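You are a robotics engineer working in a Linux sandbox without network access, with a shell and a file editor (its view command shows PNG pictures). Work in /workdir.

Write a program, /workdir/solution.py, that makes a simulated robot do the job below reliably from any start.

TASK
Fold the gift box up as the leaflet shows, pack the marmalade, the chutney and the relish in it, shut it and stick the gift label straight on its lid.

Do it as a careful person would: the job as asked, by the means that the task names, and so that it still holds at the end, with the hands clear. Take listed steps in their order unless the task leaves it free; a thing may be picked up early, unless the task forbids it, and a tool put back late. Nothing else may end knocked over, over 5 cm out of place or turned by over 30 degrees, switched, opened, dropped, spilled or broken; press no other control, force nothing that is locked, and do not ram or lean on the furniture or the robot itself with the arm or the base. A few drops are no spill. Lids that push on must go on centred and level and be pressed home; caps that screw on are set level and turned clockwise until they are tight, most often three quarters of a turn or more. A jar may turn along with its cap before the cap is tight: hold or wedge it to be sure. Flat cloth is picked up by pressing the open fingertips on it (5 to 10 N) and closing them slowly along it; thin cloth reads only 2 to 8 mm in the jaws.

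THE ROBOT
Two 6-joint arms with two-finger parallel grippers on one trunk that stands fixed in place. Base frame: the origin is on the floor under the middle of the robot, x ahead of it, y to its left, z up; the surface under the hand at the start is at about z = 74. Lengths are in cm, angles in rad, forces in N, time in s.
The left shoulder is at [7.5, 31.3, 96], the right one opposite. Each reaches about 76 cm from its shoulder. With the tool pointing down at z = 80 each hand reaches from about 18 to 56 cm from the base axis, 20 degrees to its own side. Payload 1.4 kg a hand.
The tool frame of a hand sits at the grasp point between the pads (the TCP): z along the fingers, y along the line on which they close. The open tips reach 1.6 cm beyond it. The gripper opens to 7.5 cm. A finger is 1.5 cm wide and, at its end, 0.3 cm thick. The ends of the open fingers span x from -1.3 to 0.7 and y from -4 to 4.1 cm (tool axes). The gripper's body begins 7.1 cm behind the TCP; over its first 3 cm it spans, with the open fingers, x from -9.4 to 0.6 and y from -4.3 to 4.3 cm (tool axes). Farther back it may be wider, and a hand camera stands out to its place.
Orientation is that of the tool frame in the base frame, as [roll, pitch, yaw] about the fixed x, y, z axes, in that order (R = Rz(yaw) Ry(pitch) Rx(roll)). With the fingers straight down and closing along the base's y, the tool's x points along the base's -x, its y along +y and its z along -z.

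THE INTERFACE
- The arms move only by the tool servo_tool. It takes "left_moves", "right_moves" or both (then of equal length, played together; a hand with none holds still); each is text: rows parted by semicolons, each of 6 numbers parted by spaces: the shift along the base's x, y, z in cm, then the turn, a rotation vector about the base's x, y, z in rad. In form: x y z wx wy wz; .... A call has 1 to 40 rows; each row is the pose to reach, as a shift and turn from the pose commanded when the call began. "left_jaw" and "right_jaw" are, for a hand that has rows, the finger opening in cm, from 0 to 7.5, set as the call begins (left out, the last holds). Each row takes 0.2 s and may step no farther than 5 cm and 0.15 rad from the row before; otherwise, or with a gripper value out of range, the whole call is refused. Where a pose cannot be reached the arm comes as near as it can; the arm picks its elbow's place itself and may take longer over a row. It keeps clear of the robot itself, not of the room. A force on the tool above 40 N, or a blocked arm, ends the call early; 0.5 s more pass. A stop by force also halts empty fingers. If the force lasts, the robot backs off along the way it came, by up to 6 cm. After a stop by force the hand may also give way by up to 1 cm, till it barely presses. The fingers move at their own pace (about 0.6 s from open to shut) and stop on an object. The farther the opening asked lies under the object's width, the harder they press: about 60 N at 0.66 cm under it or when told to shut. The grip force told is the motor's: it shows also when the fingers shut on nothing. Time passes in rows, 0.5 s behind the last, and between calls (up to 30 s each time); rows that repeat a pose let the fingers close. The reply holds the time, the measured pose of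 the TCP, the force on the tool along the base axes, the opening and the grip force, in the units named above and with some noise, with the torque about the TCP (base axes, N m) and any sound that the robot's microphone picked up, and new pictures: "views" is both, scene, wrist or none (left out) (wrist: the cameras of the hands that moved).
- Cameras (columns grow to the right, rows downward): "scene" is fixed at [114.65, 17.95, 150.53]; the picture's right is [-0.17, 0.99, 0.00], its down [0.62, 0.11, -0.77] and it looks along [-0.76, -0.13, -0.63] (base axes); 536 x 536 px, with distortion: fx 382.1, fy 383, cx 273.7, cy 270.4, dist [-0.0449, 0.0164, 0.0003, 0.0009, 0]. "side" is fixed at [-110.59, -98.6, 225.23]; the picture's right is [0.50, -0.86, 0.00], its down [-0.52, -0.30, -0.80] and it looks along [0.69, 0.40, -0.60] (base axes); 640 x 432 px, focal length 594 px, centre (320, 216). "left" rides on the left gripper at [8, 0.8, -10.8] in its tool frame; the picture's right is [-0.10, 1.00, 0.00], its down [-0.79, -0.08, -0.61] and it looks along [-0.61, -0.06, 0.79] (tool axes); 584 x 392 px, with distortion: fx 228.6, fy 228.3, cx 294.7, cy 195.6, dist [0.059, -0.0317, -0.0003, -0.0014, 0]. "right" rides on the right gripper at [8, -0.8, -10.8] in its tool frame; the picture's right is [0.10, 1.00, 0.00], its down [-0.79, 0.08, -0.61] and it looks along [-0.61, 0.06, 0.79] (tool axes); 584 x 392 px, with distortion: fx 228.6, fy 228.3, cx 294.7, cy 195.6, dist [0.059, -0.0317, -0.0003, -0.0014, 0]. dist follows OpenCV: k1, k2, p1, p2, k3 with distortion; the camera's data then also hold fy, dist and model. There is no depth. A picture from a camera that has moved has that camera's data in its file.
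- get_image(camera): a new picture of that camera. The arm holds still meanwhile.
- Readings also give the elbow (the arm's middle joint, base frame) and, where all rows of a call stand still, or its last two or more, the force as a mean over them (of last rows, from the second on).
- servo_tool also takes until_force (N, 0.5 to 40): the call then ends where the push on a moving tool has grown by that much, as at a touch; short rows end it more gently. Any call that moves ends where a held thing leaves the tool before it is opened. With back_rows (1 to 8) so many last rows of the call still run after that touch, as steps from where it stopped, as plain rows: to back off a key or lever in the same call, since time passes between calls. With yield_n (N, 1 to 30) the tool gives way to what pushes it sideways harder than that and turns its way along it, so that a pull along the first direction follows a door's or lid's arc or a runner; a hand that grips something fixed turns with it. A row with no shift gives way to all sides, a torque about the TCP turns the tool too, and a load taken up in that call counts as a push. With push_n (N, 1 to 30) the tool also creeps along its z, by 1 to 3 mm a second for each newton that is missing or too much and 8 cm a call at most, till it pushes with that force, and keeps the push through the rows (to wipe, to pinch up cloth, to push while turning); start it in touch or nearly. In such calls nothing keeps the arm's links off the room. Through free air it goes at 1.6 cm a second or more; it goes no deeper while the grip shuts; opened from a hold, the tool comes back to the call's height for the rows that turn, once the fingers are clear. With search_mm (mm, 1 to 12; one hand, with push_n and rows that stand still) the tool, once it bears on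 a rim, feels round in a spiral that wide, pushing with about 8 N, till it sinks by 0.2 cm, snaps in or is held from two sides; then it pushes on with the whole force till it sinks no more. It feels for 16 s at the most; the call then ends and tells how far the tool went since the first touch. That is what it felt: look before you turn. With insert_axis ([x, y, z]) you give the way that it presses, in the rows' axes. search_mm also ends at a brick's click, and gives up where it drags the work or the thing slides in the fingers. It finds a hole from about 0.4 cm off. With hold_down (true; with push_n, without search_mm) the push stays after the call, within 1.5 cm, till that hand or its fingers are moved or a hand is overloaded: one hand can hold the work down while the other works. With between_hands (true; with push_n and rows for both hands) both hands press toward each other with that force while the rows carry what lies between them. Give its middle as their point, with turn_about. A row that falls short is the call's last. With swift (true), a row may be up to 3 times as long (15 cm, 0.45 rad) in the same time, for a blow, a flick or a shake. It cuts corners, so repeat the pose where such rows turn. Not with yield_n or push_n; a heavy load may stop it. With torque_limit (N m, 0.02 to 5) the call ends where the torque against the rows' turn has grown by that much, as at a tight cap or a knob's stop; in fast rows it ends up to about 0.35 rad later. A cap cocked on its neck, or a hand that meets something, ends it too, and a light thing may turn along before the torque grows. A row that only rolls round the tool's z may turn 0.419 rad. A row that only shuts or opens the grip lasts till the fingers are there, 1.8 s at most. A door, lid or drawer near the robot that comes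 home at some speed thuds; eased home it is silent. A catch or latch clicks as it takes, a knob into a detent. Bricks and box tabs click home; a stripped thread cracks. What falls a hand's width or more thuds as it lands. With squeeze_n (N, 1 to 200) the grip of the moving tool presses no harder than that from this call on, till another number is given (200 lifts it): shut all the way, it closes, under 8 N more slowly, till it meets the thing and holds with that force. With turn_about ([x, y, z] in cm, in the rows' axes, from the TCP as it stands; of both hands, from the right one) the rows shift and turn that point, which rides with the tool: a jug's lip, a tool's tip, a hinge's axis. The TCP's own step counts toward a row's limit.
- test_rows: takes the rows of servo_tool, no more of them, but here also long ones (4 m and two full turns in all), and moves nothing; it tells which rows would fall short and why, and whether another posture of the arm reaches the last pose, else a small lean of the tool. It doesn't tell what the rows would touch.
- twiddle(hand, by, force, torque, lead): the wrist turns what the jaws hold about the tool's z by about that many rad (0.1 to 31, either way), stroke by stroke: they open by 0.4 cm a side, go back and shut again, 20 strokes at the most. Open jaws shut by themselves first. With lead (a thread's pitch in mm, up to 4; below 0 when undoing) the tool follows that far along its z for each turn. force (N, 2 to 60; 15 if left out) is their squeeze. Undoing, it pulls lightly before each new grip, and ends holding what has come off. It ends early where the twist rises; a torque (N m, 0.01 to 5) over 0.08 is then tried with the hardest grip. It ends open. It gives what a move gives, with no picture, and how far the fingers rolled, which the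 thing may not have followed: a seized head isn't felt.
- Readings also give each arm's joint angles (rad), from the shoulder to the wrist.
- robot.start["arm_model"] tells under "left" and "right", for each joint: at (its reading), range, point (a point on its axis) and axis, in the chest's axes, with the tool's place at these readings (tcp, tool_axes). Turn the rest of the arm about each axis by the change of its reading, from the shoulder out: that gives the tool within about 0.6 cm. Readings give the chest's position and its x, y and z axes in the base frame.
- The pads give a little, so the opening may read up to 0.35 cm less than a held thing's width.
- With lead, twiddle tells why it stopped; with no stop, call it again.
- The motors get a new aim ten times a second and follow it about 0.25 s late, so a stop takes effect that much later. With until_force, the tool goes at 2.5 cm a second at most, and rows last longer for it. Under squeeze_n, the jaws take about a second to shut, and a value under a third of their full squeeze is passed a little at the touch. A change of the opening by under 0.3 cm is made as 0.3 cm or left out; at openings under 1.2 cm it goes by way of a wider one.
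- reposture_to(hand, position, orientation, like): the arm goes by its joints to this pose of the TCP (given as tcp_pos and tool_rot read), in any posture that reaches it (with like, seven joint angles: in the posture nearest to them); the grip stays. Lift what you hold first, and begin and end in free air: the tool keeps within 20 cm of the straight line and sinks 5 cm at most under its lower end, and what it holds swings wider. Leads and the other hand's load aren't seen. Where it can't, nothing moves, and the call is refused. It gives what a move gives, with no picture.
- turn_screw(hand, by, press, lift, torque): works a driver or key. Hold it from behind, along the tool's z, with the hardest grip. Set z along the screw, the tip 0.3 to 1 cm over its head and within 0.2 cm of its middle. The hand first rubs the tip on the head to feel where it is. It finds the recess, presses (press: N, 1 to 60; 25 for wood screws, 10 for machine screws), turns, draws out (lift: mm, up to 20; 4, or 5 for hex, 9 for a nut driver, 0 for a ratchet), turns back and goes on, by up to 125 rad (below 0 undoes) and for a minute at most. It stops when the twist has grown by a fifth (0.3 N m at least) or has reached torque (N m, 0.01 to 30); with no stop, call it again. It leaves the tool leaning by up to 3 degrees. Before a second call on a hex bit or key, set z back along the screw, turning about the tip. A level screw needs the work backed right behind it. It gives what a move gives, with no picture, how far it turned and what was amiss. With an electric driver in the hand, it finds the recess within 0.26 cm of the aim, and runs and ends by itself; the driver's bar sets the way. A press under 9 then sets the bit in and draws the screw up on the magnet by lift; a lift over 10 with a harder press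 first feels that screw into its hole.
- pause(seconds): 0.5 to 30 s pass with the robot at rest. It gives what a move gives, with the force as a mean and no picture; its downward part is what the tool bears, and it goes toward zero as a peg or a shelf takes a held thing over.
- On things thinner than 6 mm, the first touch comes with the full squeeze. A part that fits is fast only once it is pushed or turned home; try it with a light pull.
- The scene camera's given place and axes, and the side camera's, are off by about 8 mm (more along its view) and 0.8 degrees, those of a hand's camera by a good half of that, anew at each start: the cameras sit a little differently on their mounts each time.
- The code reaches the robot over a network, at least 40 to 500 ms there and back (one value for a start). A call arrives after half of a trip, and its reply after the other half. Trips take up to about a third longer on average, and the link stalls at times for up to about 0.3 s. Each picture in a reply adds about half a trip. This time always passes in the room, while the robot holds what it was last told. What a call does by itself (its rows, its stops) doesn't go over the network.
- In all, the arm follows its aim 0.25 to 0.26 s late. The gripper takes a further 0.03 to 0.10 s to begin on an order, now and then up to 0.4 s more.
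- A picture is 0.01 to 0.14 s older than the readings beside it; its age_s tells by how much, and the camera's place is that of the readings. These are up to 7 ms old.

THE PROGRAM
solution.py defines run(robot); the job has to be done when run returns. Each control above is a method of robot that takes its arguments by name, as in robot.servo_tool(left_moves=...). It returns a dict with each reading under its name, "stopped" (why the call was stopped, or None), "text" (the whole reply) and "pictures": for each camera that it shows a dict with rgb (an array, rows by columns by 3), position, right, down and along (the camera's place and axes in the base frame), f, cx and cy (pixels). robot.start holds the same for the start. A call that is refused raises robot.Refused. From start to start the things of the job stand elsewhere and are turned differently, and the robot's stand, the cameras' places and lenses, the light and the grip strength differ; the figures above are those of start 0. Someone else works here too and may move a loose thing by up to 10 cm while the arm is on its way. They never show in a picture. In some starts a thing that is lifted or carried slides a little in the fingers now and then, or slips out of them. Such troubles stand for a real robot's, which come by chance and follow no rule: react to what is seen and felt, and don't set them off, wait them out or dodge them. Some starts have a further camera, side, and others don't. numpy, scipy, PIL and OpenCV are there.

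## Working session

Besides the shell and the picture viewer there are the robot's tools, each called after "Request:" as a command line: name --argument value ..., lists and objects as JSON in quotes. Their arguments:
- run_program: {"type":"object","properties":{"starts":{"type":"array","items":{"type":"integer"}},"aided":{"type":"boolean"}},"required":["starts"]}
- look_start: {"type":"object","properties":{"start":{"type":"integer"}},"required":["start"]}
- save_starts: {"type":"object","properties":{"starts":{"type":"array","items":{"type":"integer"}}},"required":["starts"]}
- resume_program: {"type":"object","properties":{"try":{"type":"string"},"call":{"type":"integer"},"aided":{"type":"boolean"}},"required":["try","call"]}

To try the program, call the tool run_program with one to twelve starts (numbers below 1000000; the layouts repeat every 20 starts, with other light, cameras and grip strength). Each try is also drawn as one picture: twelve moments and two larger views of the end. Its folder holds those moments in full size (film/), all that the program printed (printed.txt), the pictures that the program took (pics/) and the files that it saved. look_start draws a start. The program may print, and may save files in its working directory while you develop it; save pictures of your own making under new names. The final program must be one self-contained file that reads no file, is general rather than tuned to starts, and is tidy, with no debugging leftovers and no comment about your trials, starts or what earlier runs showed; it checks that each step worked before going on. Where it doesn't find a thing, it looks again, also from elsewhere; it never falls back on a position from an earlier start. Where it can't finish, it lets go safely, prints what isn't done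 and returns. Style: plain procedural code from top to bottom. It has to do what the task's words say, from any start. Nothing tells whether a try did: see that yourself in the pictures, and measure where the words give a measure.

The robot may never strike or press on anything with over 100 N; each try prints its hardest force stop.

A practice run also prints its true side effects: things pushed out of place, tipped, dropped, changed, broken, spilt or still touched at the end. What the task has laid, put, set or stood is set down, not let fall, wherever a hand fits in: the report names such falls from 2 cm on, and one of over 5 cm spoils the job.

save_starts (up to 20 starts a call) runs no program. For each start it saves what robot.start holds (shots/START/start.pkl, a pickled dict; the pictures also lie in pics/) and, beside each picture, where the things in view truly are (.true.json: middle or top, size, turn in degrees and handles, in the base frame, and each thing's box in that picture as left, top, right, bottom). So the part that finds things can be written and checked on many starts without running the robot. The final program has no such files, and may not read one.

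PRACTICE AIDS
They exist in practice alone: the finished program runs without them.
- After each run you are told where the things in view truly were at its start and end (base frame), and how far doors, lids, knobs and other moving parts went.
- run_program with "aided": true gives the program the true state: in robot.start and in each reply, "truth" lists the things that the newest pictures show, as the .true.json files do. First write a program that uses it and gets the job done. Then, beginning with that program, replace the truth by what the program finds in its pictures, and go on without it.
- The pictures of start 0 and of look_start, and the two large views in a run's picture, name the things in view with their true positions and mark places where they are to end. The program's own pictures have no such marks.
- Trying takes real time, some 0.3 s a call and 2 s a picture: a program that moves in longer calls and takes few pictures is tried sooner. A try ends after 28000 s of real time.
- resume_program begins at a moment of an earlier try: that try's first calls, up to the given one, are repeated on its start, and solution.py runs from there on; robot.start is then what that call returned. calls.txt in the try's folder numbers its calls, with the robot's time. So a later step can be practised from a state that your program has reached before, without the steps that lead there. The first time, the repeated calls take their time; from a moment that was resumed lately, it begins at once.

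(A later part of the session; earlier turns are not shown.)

Request:
resume_program --try "048_start9" --call 66 --aided true

```text
start 9: the program ran to its end; ended at 561 s after 121 calls; force stops 0; side effects: jam box is still touched; picture: runs/071_start9/film.png
truly, at the start (base frame, cm): gift box middle [35.3, 2.1, 74.1], turned -79.0 degrees; marmalade middle [43.5, 27.5, 76.7], turned 24.0 degrees; gift box inside top [35.7, 2.2, 74.3], turned -79.0 degrees; chutney middle [39.0, 34.4, 76.7], turned 33.0 degrees; relish middle [34.5, 41.2, 76.7], turned 42.0 degrees; gift label middle [41.8, -32.0, 81.5], turned -110.0 degrees; gift box front wall middle [26.6, 0.3, 74.1], turned to 0.0 degrees (shut 90.0, open 0.0); gift box right front ear middle [29.1, -11.4, 74.1], turned to -0.0 degrees (shut 90.0, open 0.0); gift box right outer wall middle [37.9, -10.8, 74.1], turned to -0.0 degrees (shut 90.0, open 0.0); gift box left front ear middle [24.3, 12.1, 74.1], turned to -0.0 degrees (shut 90.0, open 0.0); gift box right wall top middle [38.6, -14.3, 74.1], turned to 0.0 degrees (shut 90.0, open 0.0); gift box left inner wall middle [31.3, 21.9, 74.1], turned to 0.0 degrees (shut 90.0, open 0.0); gift box left outer wall middle [32.7, 14.9, 74.1], turned to -0.0 degrees (shut 90.0, open 0.0); gift box back wall middle [44.0, 3.8, 74.1], turned to -0.0 degrees (shut 90.0, open 0.0); gift box left wall top middle [32.0, 18.4, 74.1], turned to 0.0 degrees (shut 90.0, open 0.0); gift box right inner wall middle [39.3, -17.7, 74.1], turned to 0.0 degrees (shut 90.0, open 0.0)
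truly, at the end (base frame, cm): gift box middle [37.1, -1.7, 74.1], turned -79.0 degrees; marmalade middle [43.5, 27.5, 76.7], turned 24.0 degrees; gift box inside top [37.4, -1.7, 74.3], turned -79.0 degrees; chutney middle [39.0, 34.4, 76.7], turned 33.0 degrees; relish middle [34.5, 41.2, 76.7], turned 42.0 degrees; gift label middle [41.8, -32.0, 81.5], turned -110.0 degrees; gift box right back ear middle [44.3, -10.3, 78.1], turned to 85.0 degrees (shut 90.0, open 0.0); gift box right outer wall middle [39.5, -14.6, 74.2], turned to 0.0 degrees (shut 90.0, open 0.0); gift box left front ear middle [30.5, 7.1, 78.1], turned to 81.4 degrees (shut 90.0, open 0.0); gift box right wall top middle [40.1, -18.1, 74.2], turned to 0.3 degrees (shut 90.0, open 0.0); gift box left back ear middle [40.7, 9.0, 78.1], turned to 81.4 degrees (shut 90.0, open 0.0); gift box front wall middle [30.1, -3.0, 77.0], turned to 62.8 degrees (shut 90.0, open 0.0); gift box left outer wall middle [34.7, 11.1, 74.2], turned to 0.0 degrees (shut 90.0, open 0.0); gift box back wall middle [44.6, -0.3, 76.7], turned to 52.3 degrees (shut 90.0, open 0.0); gift box right lid wing middle [51.2, -10.4, 84.1], turned to -0.1 degrees (shut 90.0, open 0.0); gift box right inner wall middle [40.7, -21.5, 74.9], turned to 12.3 degrees (shut 90.0, open 0.0)
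truly, parts that move: gift box front wall turns from 90 (shut) to 0 (open) degrees: 0 at the start, 0 to 137.1 on the way, 62.8 at the end; gift box right front ear turns from 90 (shut) to 0 (open) degrees: -0 at the start, -4.4 to 164.1 on the way, 87.1 at the end; gift box right outer wall turns from 90 (shut) to 0 (open) degrees: -0 at the start, -0 to 0.1 on the way, 0 at the end; gift box left front ear turns from 90 (shut) to 0 (open) degrees: -0 at the start, -4.4 to 151.1 on the way, 81.4 at the end; gift box right wall top turns from 90 (shut) to 0 (open) degrees: 0 at the start, -0.6 to 0.3 on the way, 0.3 at the end; gift box left inner wall turns from 90 (shut) to 0 (open) degrees: 0 at the start, -0.1 to 39.3 on the way, 13.9 at the end; gift box left outer wall turns from 90 (shut) to 0 (open) degrees: -0 at the start, -0 to 0.1 on the way, 0 at the end; gift box back wall turns from 90 (shut) to 0 (open) degrees: -0 at the start, -0 to 110.2 on the way, 52.3 at the end
  toe [-0.33 -1.06  0.24]  gaps 7.04 5.94 foot -0.93
76 pinched li=14 box 0.1 -0.7 0
  toe [0.15 1.08 0.2 ]  gaps 6.88 5.92 foot -0.51
86 pinched ri=12 box 0.1 0.5 0
103 top lag 0.8 front=137(15) lfe=-4(0) rfe=-4(0) box 0.4 0.3 -2
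105 swept front=75(78) box 0.4 0.3 -2
  grip 0.18
131 scooped back=70 lid=9(-0) tuck=-16(-10) box 0.2 -0.1 -1
145 slid  box -1.5 0.9 7
154 pushed back=64(52) front=66(75) lfe=81 box 0.0 0.0 0
165 pushed back=55(64) front=66 lbe=81 box 0.0 0.0 0
176 pushed back=55 front=63(66) rfe=87(82) box 0.0 0.1 0
  push 0 r -0.13
187 pushed back=52(55) front=63 rbe=85(82) box 0.1 -0.0 0
  raise its side l -9.00
  tight: step 0 of 14 limit[ 0.8  0.2  3.2 -0.8  2.3  2.3]#0 -5.97
TROUBLE the left hand has no room to raise its side
```

```bash
cd /workdir && ls src dev && wc -l src/* && cat go
```

```text
dev:
base.py
cal.py
col.py
ctl.py
dbg.py
e1.py
e2.py
e3.py
e4.py
e5.py
e6.py
e7.py
e8.py
e9.py
f1.py
f2.py
f3.py
h.py
kin.py
m1.py
mont.py
o.py
old2new.py
pin.py
t1.py
t2.py
t3.py
t4.py
t5.py
t6.py
t7.py
t8.py
tools.py
vis.py

src:
a_kin.py
b_box.py
c_ctl.py
d_cam.py
g_fold.py
z_dbg.py
  145 src/a_kin.py
  231 src/b_box.py
  165 src/c_ctl.py
   49 src/d_cam.py
  330 src/g_fold.py
   98 src/z_dbg.py
 1018 total
#!/bin/bash
# ./go dev/fX.py 040_start9/c68 [off]
cd /workdir; (cat src/[a-y]_*.py src/z_dbg.py dev/h.py $1; echo "FROM = '$2'"; echo "def run(robot): resume(robot, job)") > solution.py; python3 -c "import solution"
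if [ -n "$3" ]; then python3 -c "
import solution as s
s.offline('$2'); s.save_state=lambda n:0
try: s.job()
except s.Trouble as e: print('TROUBLE',e)"; fi
```

```bash
cd /workdir && cat src/a_kin.py src/b_box.py
```

```text
"""Folds the gift box, packs the three jars, shuts the lid and sticks the label on it."""
import re
from collections import namedtuple
from functools import partial
from itertools import groupby

import cv2
import numpy as np
from scipy.optimize import least_squares
from scipy.spatial.transform import Rotation

DEG = np.pi / 180
TABLE = 74.0
SIDE = {'left': 1, 'right': -1}
EX, EY, EZ = np.eye(3)
ZERO = np.zeros(3)
S = {}  # what is known of the robot and of the things on the table


class Trouble(Exception):
    """A step could not be done."""


# ---------------------------------------------------------------- poses

def unit(v):
    return np.asarray(v, float) / np.linalg.norm(v, axis=-1, keepdims=True)


def wrap(angle):
    return (angle + np.pi) % (2 * np.pi) - np.pi


def turn(axis, angle):
    """Rotation matrix, or a stack of them, about a unit axis."""
    angle = np.asarray(angle, float)[..., None, None]
    K = np.array([[0, -axis[2], axis[1]], [axis[2], 0, -axis[0]], [-axis[1], axis[0], 0]])
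    return np.eye(3) + np.sin(angle) * K + (1 - np.cos(angle)) * (K @ K)


def rotvec(v):
    return cv2.Rodrigues(np.asarray(v, float))[0]


def logrot(R):
    return Rotation.from_matrix(R).as_rotvec()


def pose(R, p):
    T = np.zeros(np.broadcast_shapes(np.shape(R)[:-2], np.shape(p)[:-1]) + (4, 4))
    T[..., :3, :3], T[..., :3, 3], T[..., 3, 3] = R, p, 1
    return T


def shift(p):
    return pose(np.eye(3), p)


def on_table(x, y, yaw):
    return pose(turn(EZ, yaw), [x, y, TABLE])


def heading(T):
    return np.arctan2(T[1, 0], T[0, 0])


def inv(T):
    return pose(T[:3, :3].T, -T[:3, :3].T @ T[:3, 3])


def apply(T, points):
    points = np.asarray(points, float)
    return points @ np.swapaxes(T[..., :3, :3], -1, -2) + (T[..., None, :3, 3] if points.ndim > 1 else T[..., :3, 3])


def nudge(T, x):
    return T @ pose(rotvec(x[3:]), x[:3])


def placed(R, p, point):
    """The pose with axes R that has its own point at p."""
    return pose(R, p - R @ np.asarray(point, float))


# ---------------------------------------------------------------- the arms' kinematics

DOWN = np.diag([-1., 1., -1.])
TIP = np.array([0, 0, 1.6])
Q_LOW = np.array([-2.583, -1.536, 0.035, -1.536, 0.035, -2.059])
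Q_HIGH = np.array([3.019, 2.059, 3.054, 1.536, 3.107, 2.059])
AXES = {hand: [-s * EZ, EY, EY, EY, s * EZ, -s * EX] for hand, s in SIDE.items()}
MASSES = [(1, 1.24, [0, 0, 13.2]), (2, 0.85, [12.2, 0, 5.4]), (3, 0.46, [5.8, 0, 3]), (4, 0.35, [3.5, 0, 0]), (5, 0.75, [9, 0, 0])]
STIFFNESS = np.array([8000., 8000, 8000, 1000, 1000, 1000])  # N cm per rad


def links(hand, q):
    """Frames of the six joints and of the tool."""
    places = [[6, 30 * SIDE[hand], 96], [2, 0, 0], [0, 0, 26.4], [24.5, 0, 6], [7.4, 0, 0], [0, 0, 0]]
    frames = [np.eye(4)]
    for j, zero in enumerate([0, 0, np.pi / 2, 0, np.pi / 2, 0]):
        frames.append(frames[-1] @ pose(turn(AXES[hand][j], q[..., j] - zero), places[j]))
    return frames[1:] + [frames[-1] @ pose(turn(EY, np.pi / 2), [16.63, 0, -4.4])]


def fk(hand, q):
    return links(hand, q)[-1]


def ik(hand, T):
    """Joint angles for tool poses, and the least margin to a limit (below 0: out of reach)."""
    s = SIDE[hand]
    x, y, z = np.moveaxis(apply(T, [-4.4, 0, -16.63]) - [6, 30 * s, 96], -1, 0)
    yaw = np.arctan2(y, x)
    R = turn(EZ, -yaw) @ T[..., :3, :3] @ turn(EY, -np.pi / 2)
    pitch = wrap(np.arctan2(-R[..., 2, 0], R[..., 0, 0]) - np.pi / 2) + np.pi / 2
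    aside = np.arcsin(np.clip(R[..., 1, 0], -1, 1))
    R = turn(EZ, -aside) @ turn(EY, -pitch) @ R
    roll = np.arctan2(R[..., 2, 1], R[..., 1, 1])
    out, up = np.hypot(x, y) - 2 - 7.4 * np.cos(pitch), z + 7.4 * np.sin(pitch)
    upper, fore, span = 26.4, np.hypot(24.5, 6), np.hypot(out, up)
    bend = np.arccos(np.clip((span ** 2 - upper ** 2 - fore ** 2) / (2 * upper * fore), -1, 1))
    shoulder = np.arctan2(out, up) - np.arctan2(fore * np.sin(bend), upper + fore * np.cos(bend))
    elbow = bend + np.arctan2(6, 24.5)
    q = np.stack([-s * yaw, shoulder, elbow, pitch - shoulder - elbow + np.pi / 2, np.pi / 2 + s * aside, -s * roll], -1)
    return q, np.minimum(np.minimum(q - Q_LOW, Q_HIGH - q).min(-1), (upper + fore - span) / 10)


def give(hand, q, force, point):
    """How far the joints give when a point of the tool pushes with a force."""
    frames = links(hand, q)
    at = (frames[6][..., :3, :3] @ np.asarray(point)[..., None])[..., 0] + frames[6][..., :3, 3]
    torques = [(np.cross(at - T[..., :3, 3], force) * (T[..., :3, :3] @ axis)).sum(-1) for T, axis in zip(frames, AXES[hand])]
    return np.stack(torques, -1) / STIFFNESS


def gravity(hand, q):
    """Torques of the arm's own weight, in N m."""
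    frames, torques = links(hand, q), np.zeros(6)
    for k, mass, middle in MASSES:
        for j in range(1, k + 1):
            axis, arm = frames[j][:3, :3] @ AXES[hand][j], apply(frames[k], middle) - frames[j][:3, 3]
            torques[j] += 0.0981 * mass * (arm[0] * axis[1] - arm[1] * axis[0])
    return torques


# ---------------------------------------------------------------- the blank
# The box's frame: x from the front wall to the back wall, y to the left, z up from the table.

CARD = 0.28
Panel = namedtuple('Panel', 'parent hinge out corners')  # as it lies flat: a point of its crease, the way from there, its outline


def whole(half):
    return half + [(x, -y) for x, y in half[::-1] if y]


def cut_blank():
    panels = {'base': (None, (0, 0), EX, whole([(-5.65, 9.82), (5.65, 9.82)])),
              'front': ('base', (-5.65, 0), -EX, whole([(-12.1, 9.49), (-5.65, 9.49)])),
              'back': ('base', (5.65, 0), EX, whole([(5.65, 9.49), (12.13, 9.49)])),
              'lid': ('back', (12.13, 0), EX, whole([(12.13, 8.72), (23.13, 8.72)])),
              'tuck': ('lid', (23.13, 0), EX, whole([(23.13, 8.25), (26.9, 8.25), (27.9, 7.98), (28.63, 7.25), (28.9, 6.25)]))}
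    ear = [(6.1, 9.49), (6.1, 14.25), (6.5, 14.67), (10.27, 14.67), (11.78, 12.1), (11.9, 9.49)]
    wing = [(12.4, 8.72), (12.85, 10.45), (13.9, 11.93), (15.4, 13.15), (17.1, 14.25), (20.42, 14.25), (22.4, 8.72)]
    for side, s in SIDE.items():
        for name, parent, x, corners in [('front ear', 'front', -5.65, [(-x, y) for x, y in ear[::-1]]), ('back ear', 'back', 5.65, ear), ('wing', 'lid', 12.13, wing),
                                         ('outer', 'base', 0, [(-5.77, 9.82), (-5.77, 16.33), (5.77, 16.33), (5.77, 9.82)]),
                                         ('top', side + ' outer', 0, [(-5.39, 16.33), (-5.39, 17), (5.39, 17), (5.39, 16.33)]),
                                         ('inner', side + ' top', 0, [(-5.39, 17), (-5.09, 23.2), (5.09, 23.2), (5.39, 17)])]:
            panels[side + ' ' + name] = (parent, (x, s * corners[0][1]), s * EY, [(x, s * y) for x, y in corners[::s]])
    return {name: Panel(parent, np.r_[hinge, CARD / 2], out, np.array(corners)) for name, (parent, hinge, out, corners) in panels.items()}


PANELS = cut_blank()


def panel_frames(changes=None):
    """For each panel, the pose that takes it from the flat blank to where it is; changes may give other folds (degrees) and another 'box' pose."""
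    folds = {**S['folds'], 'box': S['box'], **(changes or {})}
    frames = {None: folds['box']}
    for name, panel in PANELS.items():
        frames[name] = frames[panel.parent] @ placed(turn([panel.out[1], -panel.out[0], 0], folds[name] * DEG), panel.hinge, panel.hinge)
    del frames[None]
    return frames


def crease(name, changes=None):
    """Frame on a panel's crease: x along the unfolded panel, y along the crease, z to the side that it folds to."""
    panel = PANELS[name]
    return panel_frames(changes)[panel.parent] @ pose(np.array([panel.out, np.cross(EZ, panel.out), EZ]).T, panel.hinge)


def lying(least=0.97):
    """The panels that are about level."""
    return tuple(name for name, frame in panel_frames().items() if abs(frame[2, 2]) > least)


def folded(degrees):
    return turn(-EY, np.asarray(degrees) * DEG)


def edge_normals(corners):
    along = unit(np.roll(corners, -1, 0) - corners)
    return np.c_[-along[:, 1], along[:, 0]]


def outside(corners, points):
    """About how far points lie outside a convex, clockwise outline."""
    normals = edge_normals(corners)
    return (points[..., :2] @ normals.T - (corners * normals).sum(1)).max(-1)


def panel_length(name):
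    return ((PANELS[name].corners - PANELS[name].hinge[:2]) @ PANELS[name].out[:2]).max()


def rest_after(name, degrees):
    """Where a panel springs back to from an angle."""
    return max(S['folds'][name], 0.58 * (degrees - 14))


def resistance(name, degrees, farthest=0):
    """The torque, in N cm, with which a crease resists being held at an angle; it softens as it takes a set."""
    panel, rest = PANELS[name], rest_after(name, max(degrees, farthest))
    return np.ptp(panel.corners @ panel.out[1::-1]) * (np.interp(rest, [0, 27], [0.073, 0.0125]) * (degrees - rest) + 0.08 * np.sign(degrees - max(rest, farthest)))


def note_fold(name, degrees):
    S['folds'][name] = rest_after(name, degrees)


# ---------------------------------------------------------------- room to move

def balls(xs, ys, zs, radius, margin):
    return [(x, y, z, radius, margin) for x in xs for y in ys for z in zs]


FINGER = np.array(balls([-.3, .3], [.15], [1.35], .3, .2) + balls([-1.1, -.4, .2], [.2], [.5], .4, .25) + balls([-2, -1, .1], [.35], [-.6], .5, .3)
                  + balls([-3.1, -1.6, -.1], [.5], [-1.9], .7, .4) + balls([-4.4, -2.4, -.4], [.85], [-3.3], 1, .5)
                  + balls([-6.6, -4.6, -2.6, -.7], [1.25], [-4.9], 1.3, .6) + balls([-8.2, -5.7, -3.2, -.9], [1.4], [-6.4], 1.6, .7))
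PALM = np.array(balls([-8, -5.6, -3.2, -.9], [-2.9, 0, 2.9], [-7.4], 1.7, .7) + balls([-4.4], [0], [-10.5, -13.5, -16.6], 3.3, .9)
                + balls([0, 2, 4, 6], [0], [-12.4], 1.2, .9) + balls([8.6], [0], [-11.8], 2.1, .9))
WRIST = np.array([(3.7, 0, 1, 3.6, 1.2), (3.2, 0, 6.5, 3.8, 1.2), (7.4, 0, 6.5, 4.1, 1.2)])
FOREARM = np.array([(0, 0, 0, 6.5, 1.2), (4.5, 0, 5, 5.2, 1.2), (24.5, 0, 6, 4.5, 1.2)] + balls([8, 12, 16, 20], [0], [6], 3.8, 1.2))
RADII, MARGINS = np.concatenate([FINGER, FINGER, PALM, WRIST, FOREARM])[:, 3:].T
ON_FINGER = np.arange(len(RADII)) < 2 * len(FINGER)
ON_CAMERA = 2 * len(FINGER) + len(PALM) - 1
BULKY = (RADII > 0.9) | (RADII < 0.35)
Block = namedtuple('Block', 'pose low high')
TRUNK = [Block(np.eye(4), [-8, -43, 80], [17, 43, 86]), Block(np.eye(4), [-5, -5, 80], [5, 5, 200])]

# A tool pose, the jaws' opening, the push and the tool's point that gives it, the folds that differ there and the panels that the fingers may touch.
Step = namedtuple('Step', 'pose jaw force point folds touch', defaults=(0, ZERO, TIP, None, ()))


def other(hand):
    return 'left' if hand == 'right' else 'right'


def body(hand, q, jaw):
    """Middles of the balls that cover the arm from its elbow on."""
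    frames = links(hand, q)
    finger = FINGER[:, :3] + np.multiply.outer(jaw, EY / 2)[..., None, :]
    parts = [(6, finger), (6, finger * [1, -1, 1]), (6, PALM[:, :3]), (3, WRIST[:, :3]), (2, FOREARM[:, :3])]
    return np.concatenate([apply(frames[k], points) for k, points in parts], -2)


def block_distance(block, points):
    points = apply(inv(block.pose), points)
    beyond = np.maximum(block.low - points, points - block.high)
    return np.linalg.norm(np.maximum(beyond, 0), axis=-1) + np.minimum(beyond.max(-1), 0)


def panel_distance(name, frame, points):
    points = apply(inv(frame), points)
    return np.hypot(np.maximum(outside(PANELS[name].corners, points), 0), points[..., 2] - CARD / 2) - CARD / 2


def arms_gap(middles, others):
    a, b = middles[..., BULKY, :], others[BULKY]
    squares = (a ** 2).sum(-1)[..., None] + (b ** 2).sum(-1) - 2 * a @ b.T
    return (np.sqrt(np.abs(squares)) - RADII[BULKY, None] - RADII[BULKY]).min((-1, -2))


def bodies(hand, step):
    """The arm's balls as they truly are and as they are commanded, and the least margin to a joint's limit."""
    q, margin = ik(hand, step.pose)
    middles = aimed = body(hand, q, step.jaw)
    if np.any(step.force):
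        q = q + give(hand, q, step.force, step.point)
        aimed = body(hand, q, step.jaw)
    q = q - S[hand]['offset']
    return middles, aimed, np.minimum(margin, np.minimum(q - Q_LOW, Q_HIGH - q).min(-1))


def arms_slack(these, those):
    return np.minimum(arms_gap(these[0], those[0]) - 1.5, arms_gap(these[1], those[1]) - 2.5)


def slack(hand, step, alone=False):
    """Room to spare, in cm, for a step or a stack of like steps; below 0 the arm is too near to something or to a limit."""
    middles, aimed, margin = bodies(hand, step)
    gaps = middles[..., 2] - TABLE + np.where(ON_FINGER, 0.6, 0)
    for block in S['blocks'].values():
        gaps = np.minimum(gaps, block_distance(block, middles))
    for name, frame in panel_frames(step.folds).items():
        gaps = np.minimum(gaps, panel_distance(name, frame, middles) + (name in step.touch) * ON_FINGER * 9)
    own = np.linalg.norm(aimed[..., ON_CAMERA, None, :] - aimed[..., -len(FOREARM):, :], axis=-1) - RADII[ON_CAMERA] - FOREARM[:, 3]
    return np.min([(gaps - RADII - MARGINS).min(-1), 20 * (margin - 0.05), own.min(-1) - 0.5]
                  + [(block_distance(block, points) - RADII).min(-1) - 0.8 for block in TRUNK for points in (middles, aimed)]
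                  + ([] if alone else [arms_slack((middles, aimed), S[other(hand)]['body'])]), 0)


def slack_of_reachable(hand, step, wanted=True, alone=False):
    spare = np.full(len(step.pose), -9.0)
    able = wanted & (ik(hand, step.pose)[1] > 0.04)
    if able.any():
        parts = [np.asarray(part)[able] if np.ndim(part) > plain else part for part, plain in zip(step, (2, 0, 1, 1))]
        spare[able] = slack(hand, Step(*parts, *step[4:]), alone)
    return spare


def tightness(spare):
    return np.exp(-2 * np.maximum(spare, -8))


def rate(hand, plans):
    """The room that each of several plans with like steps has at each step, the other arm left aside."""
    spare = [np.zeros(len(plans))]
    for steps in zip(*plans):
        stack = Step(*(np.array(part) for part in list(zip(*steps))[:4]), *steps[0][4:])
        spare.append(slack_of_reachable(hand, stack, spare[-1] > -2, True))
    return np.array(spare[1:])


def joint_distance(a, b):
    return np.linalg.norm((a - b) * [40, 40, 35, 25, 20, 10], axis=-1)


def joint_line(a, b, spacing):
    return np.linspace(a, b, int(joint_distance(a, b) / spacing) + 2)[1:]


def find_way(hand, start, goal, jaw):
    """Joint angles to pass through on a free way: two random trees are grown till they meet, and the corners are cut."""
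    def spare(q):
        return slack(hand, Step(fk(hand, q), jaw))
    ends = [(q, spare(q) - 0.15) for q in (start, goal)]

    def free(a, b):
        q = joint_line(a, b, 1.0)
        return (spare(q) >= np.min([np.minimum(room + 0.06 * joint_distance(q, end), 1.0) for end, room in ends], 0)).all()
    if free(start, goal):
        return [goal]
    chance = np.random.default_rng(0)
    trees = [[[start]], [[goal]]]
    for count in range(3000):
        tree, far_tree = trees[count % 2], trees[1 - count % 2]
        branch = tree[chance.integers(len(tree))]
        size = chance.choice([2, 5, 10])
        T = fk(hand, branch[-1])
        q, margin = ik(hand, pose(rotvec(chance.normal(0, 0.03 * size, 3)) @ T[:3, :3], T[:3, 3] + size * (chance.normal(0, 0.7, 3) + 0.6 * EZ)))
        if margin < 0.1 or not free(branch[-1], q):
            continue
        tree.append(branch + [q])
        for far in sorted(far_tree, key=lambda far: joint_distance(far[-1], q))[:3]:
            if free(q, far[-1]):
                way = (tree[-1] + far[::-1])[::-1 if count % 2 else 1]
                short, at = [], 0
                while at < len(way) - 1:
                    at = next(k for k in range(len(way) - 1, at, -1) if k == at + 1 or free(way[at], way[k]))
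                    short.append(way[at])
                return short
    raise Trouble('the %s hand finds no free way' % hand)
```

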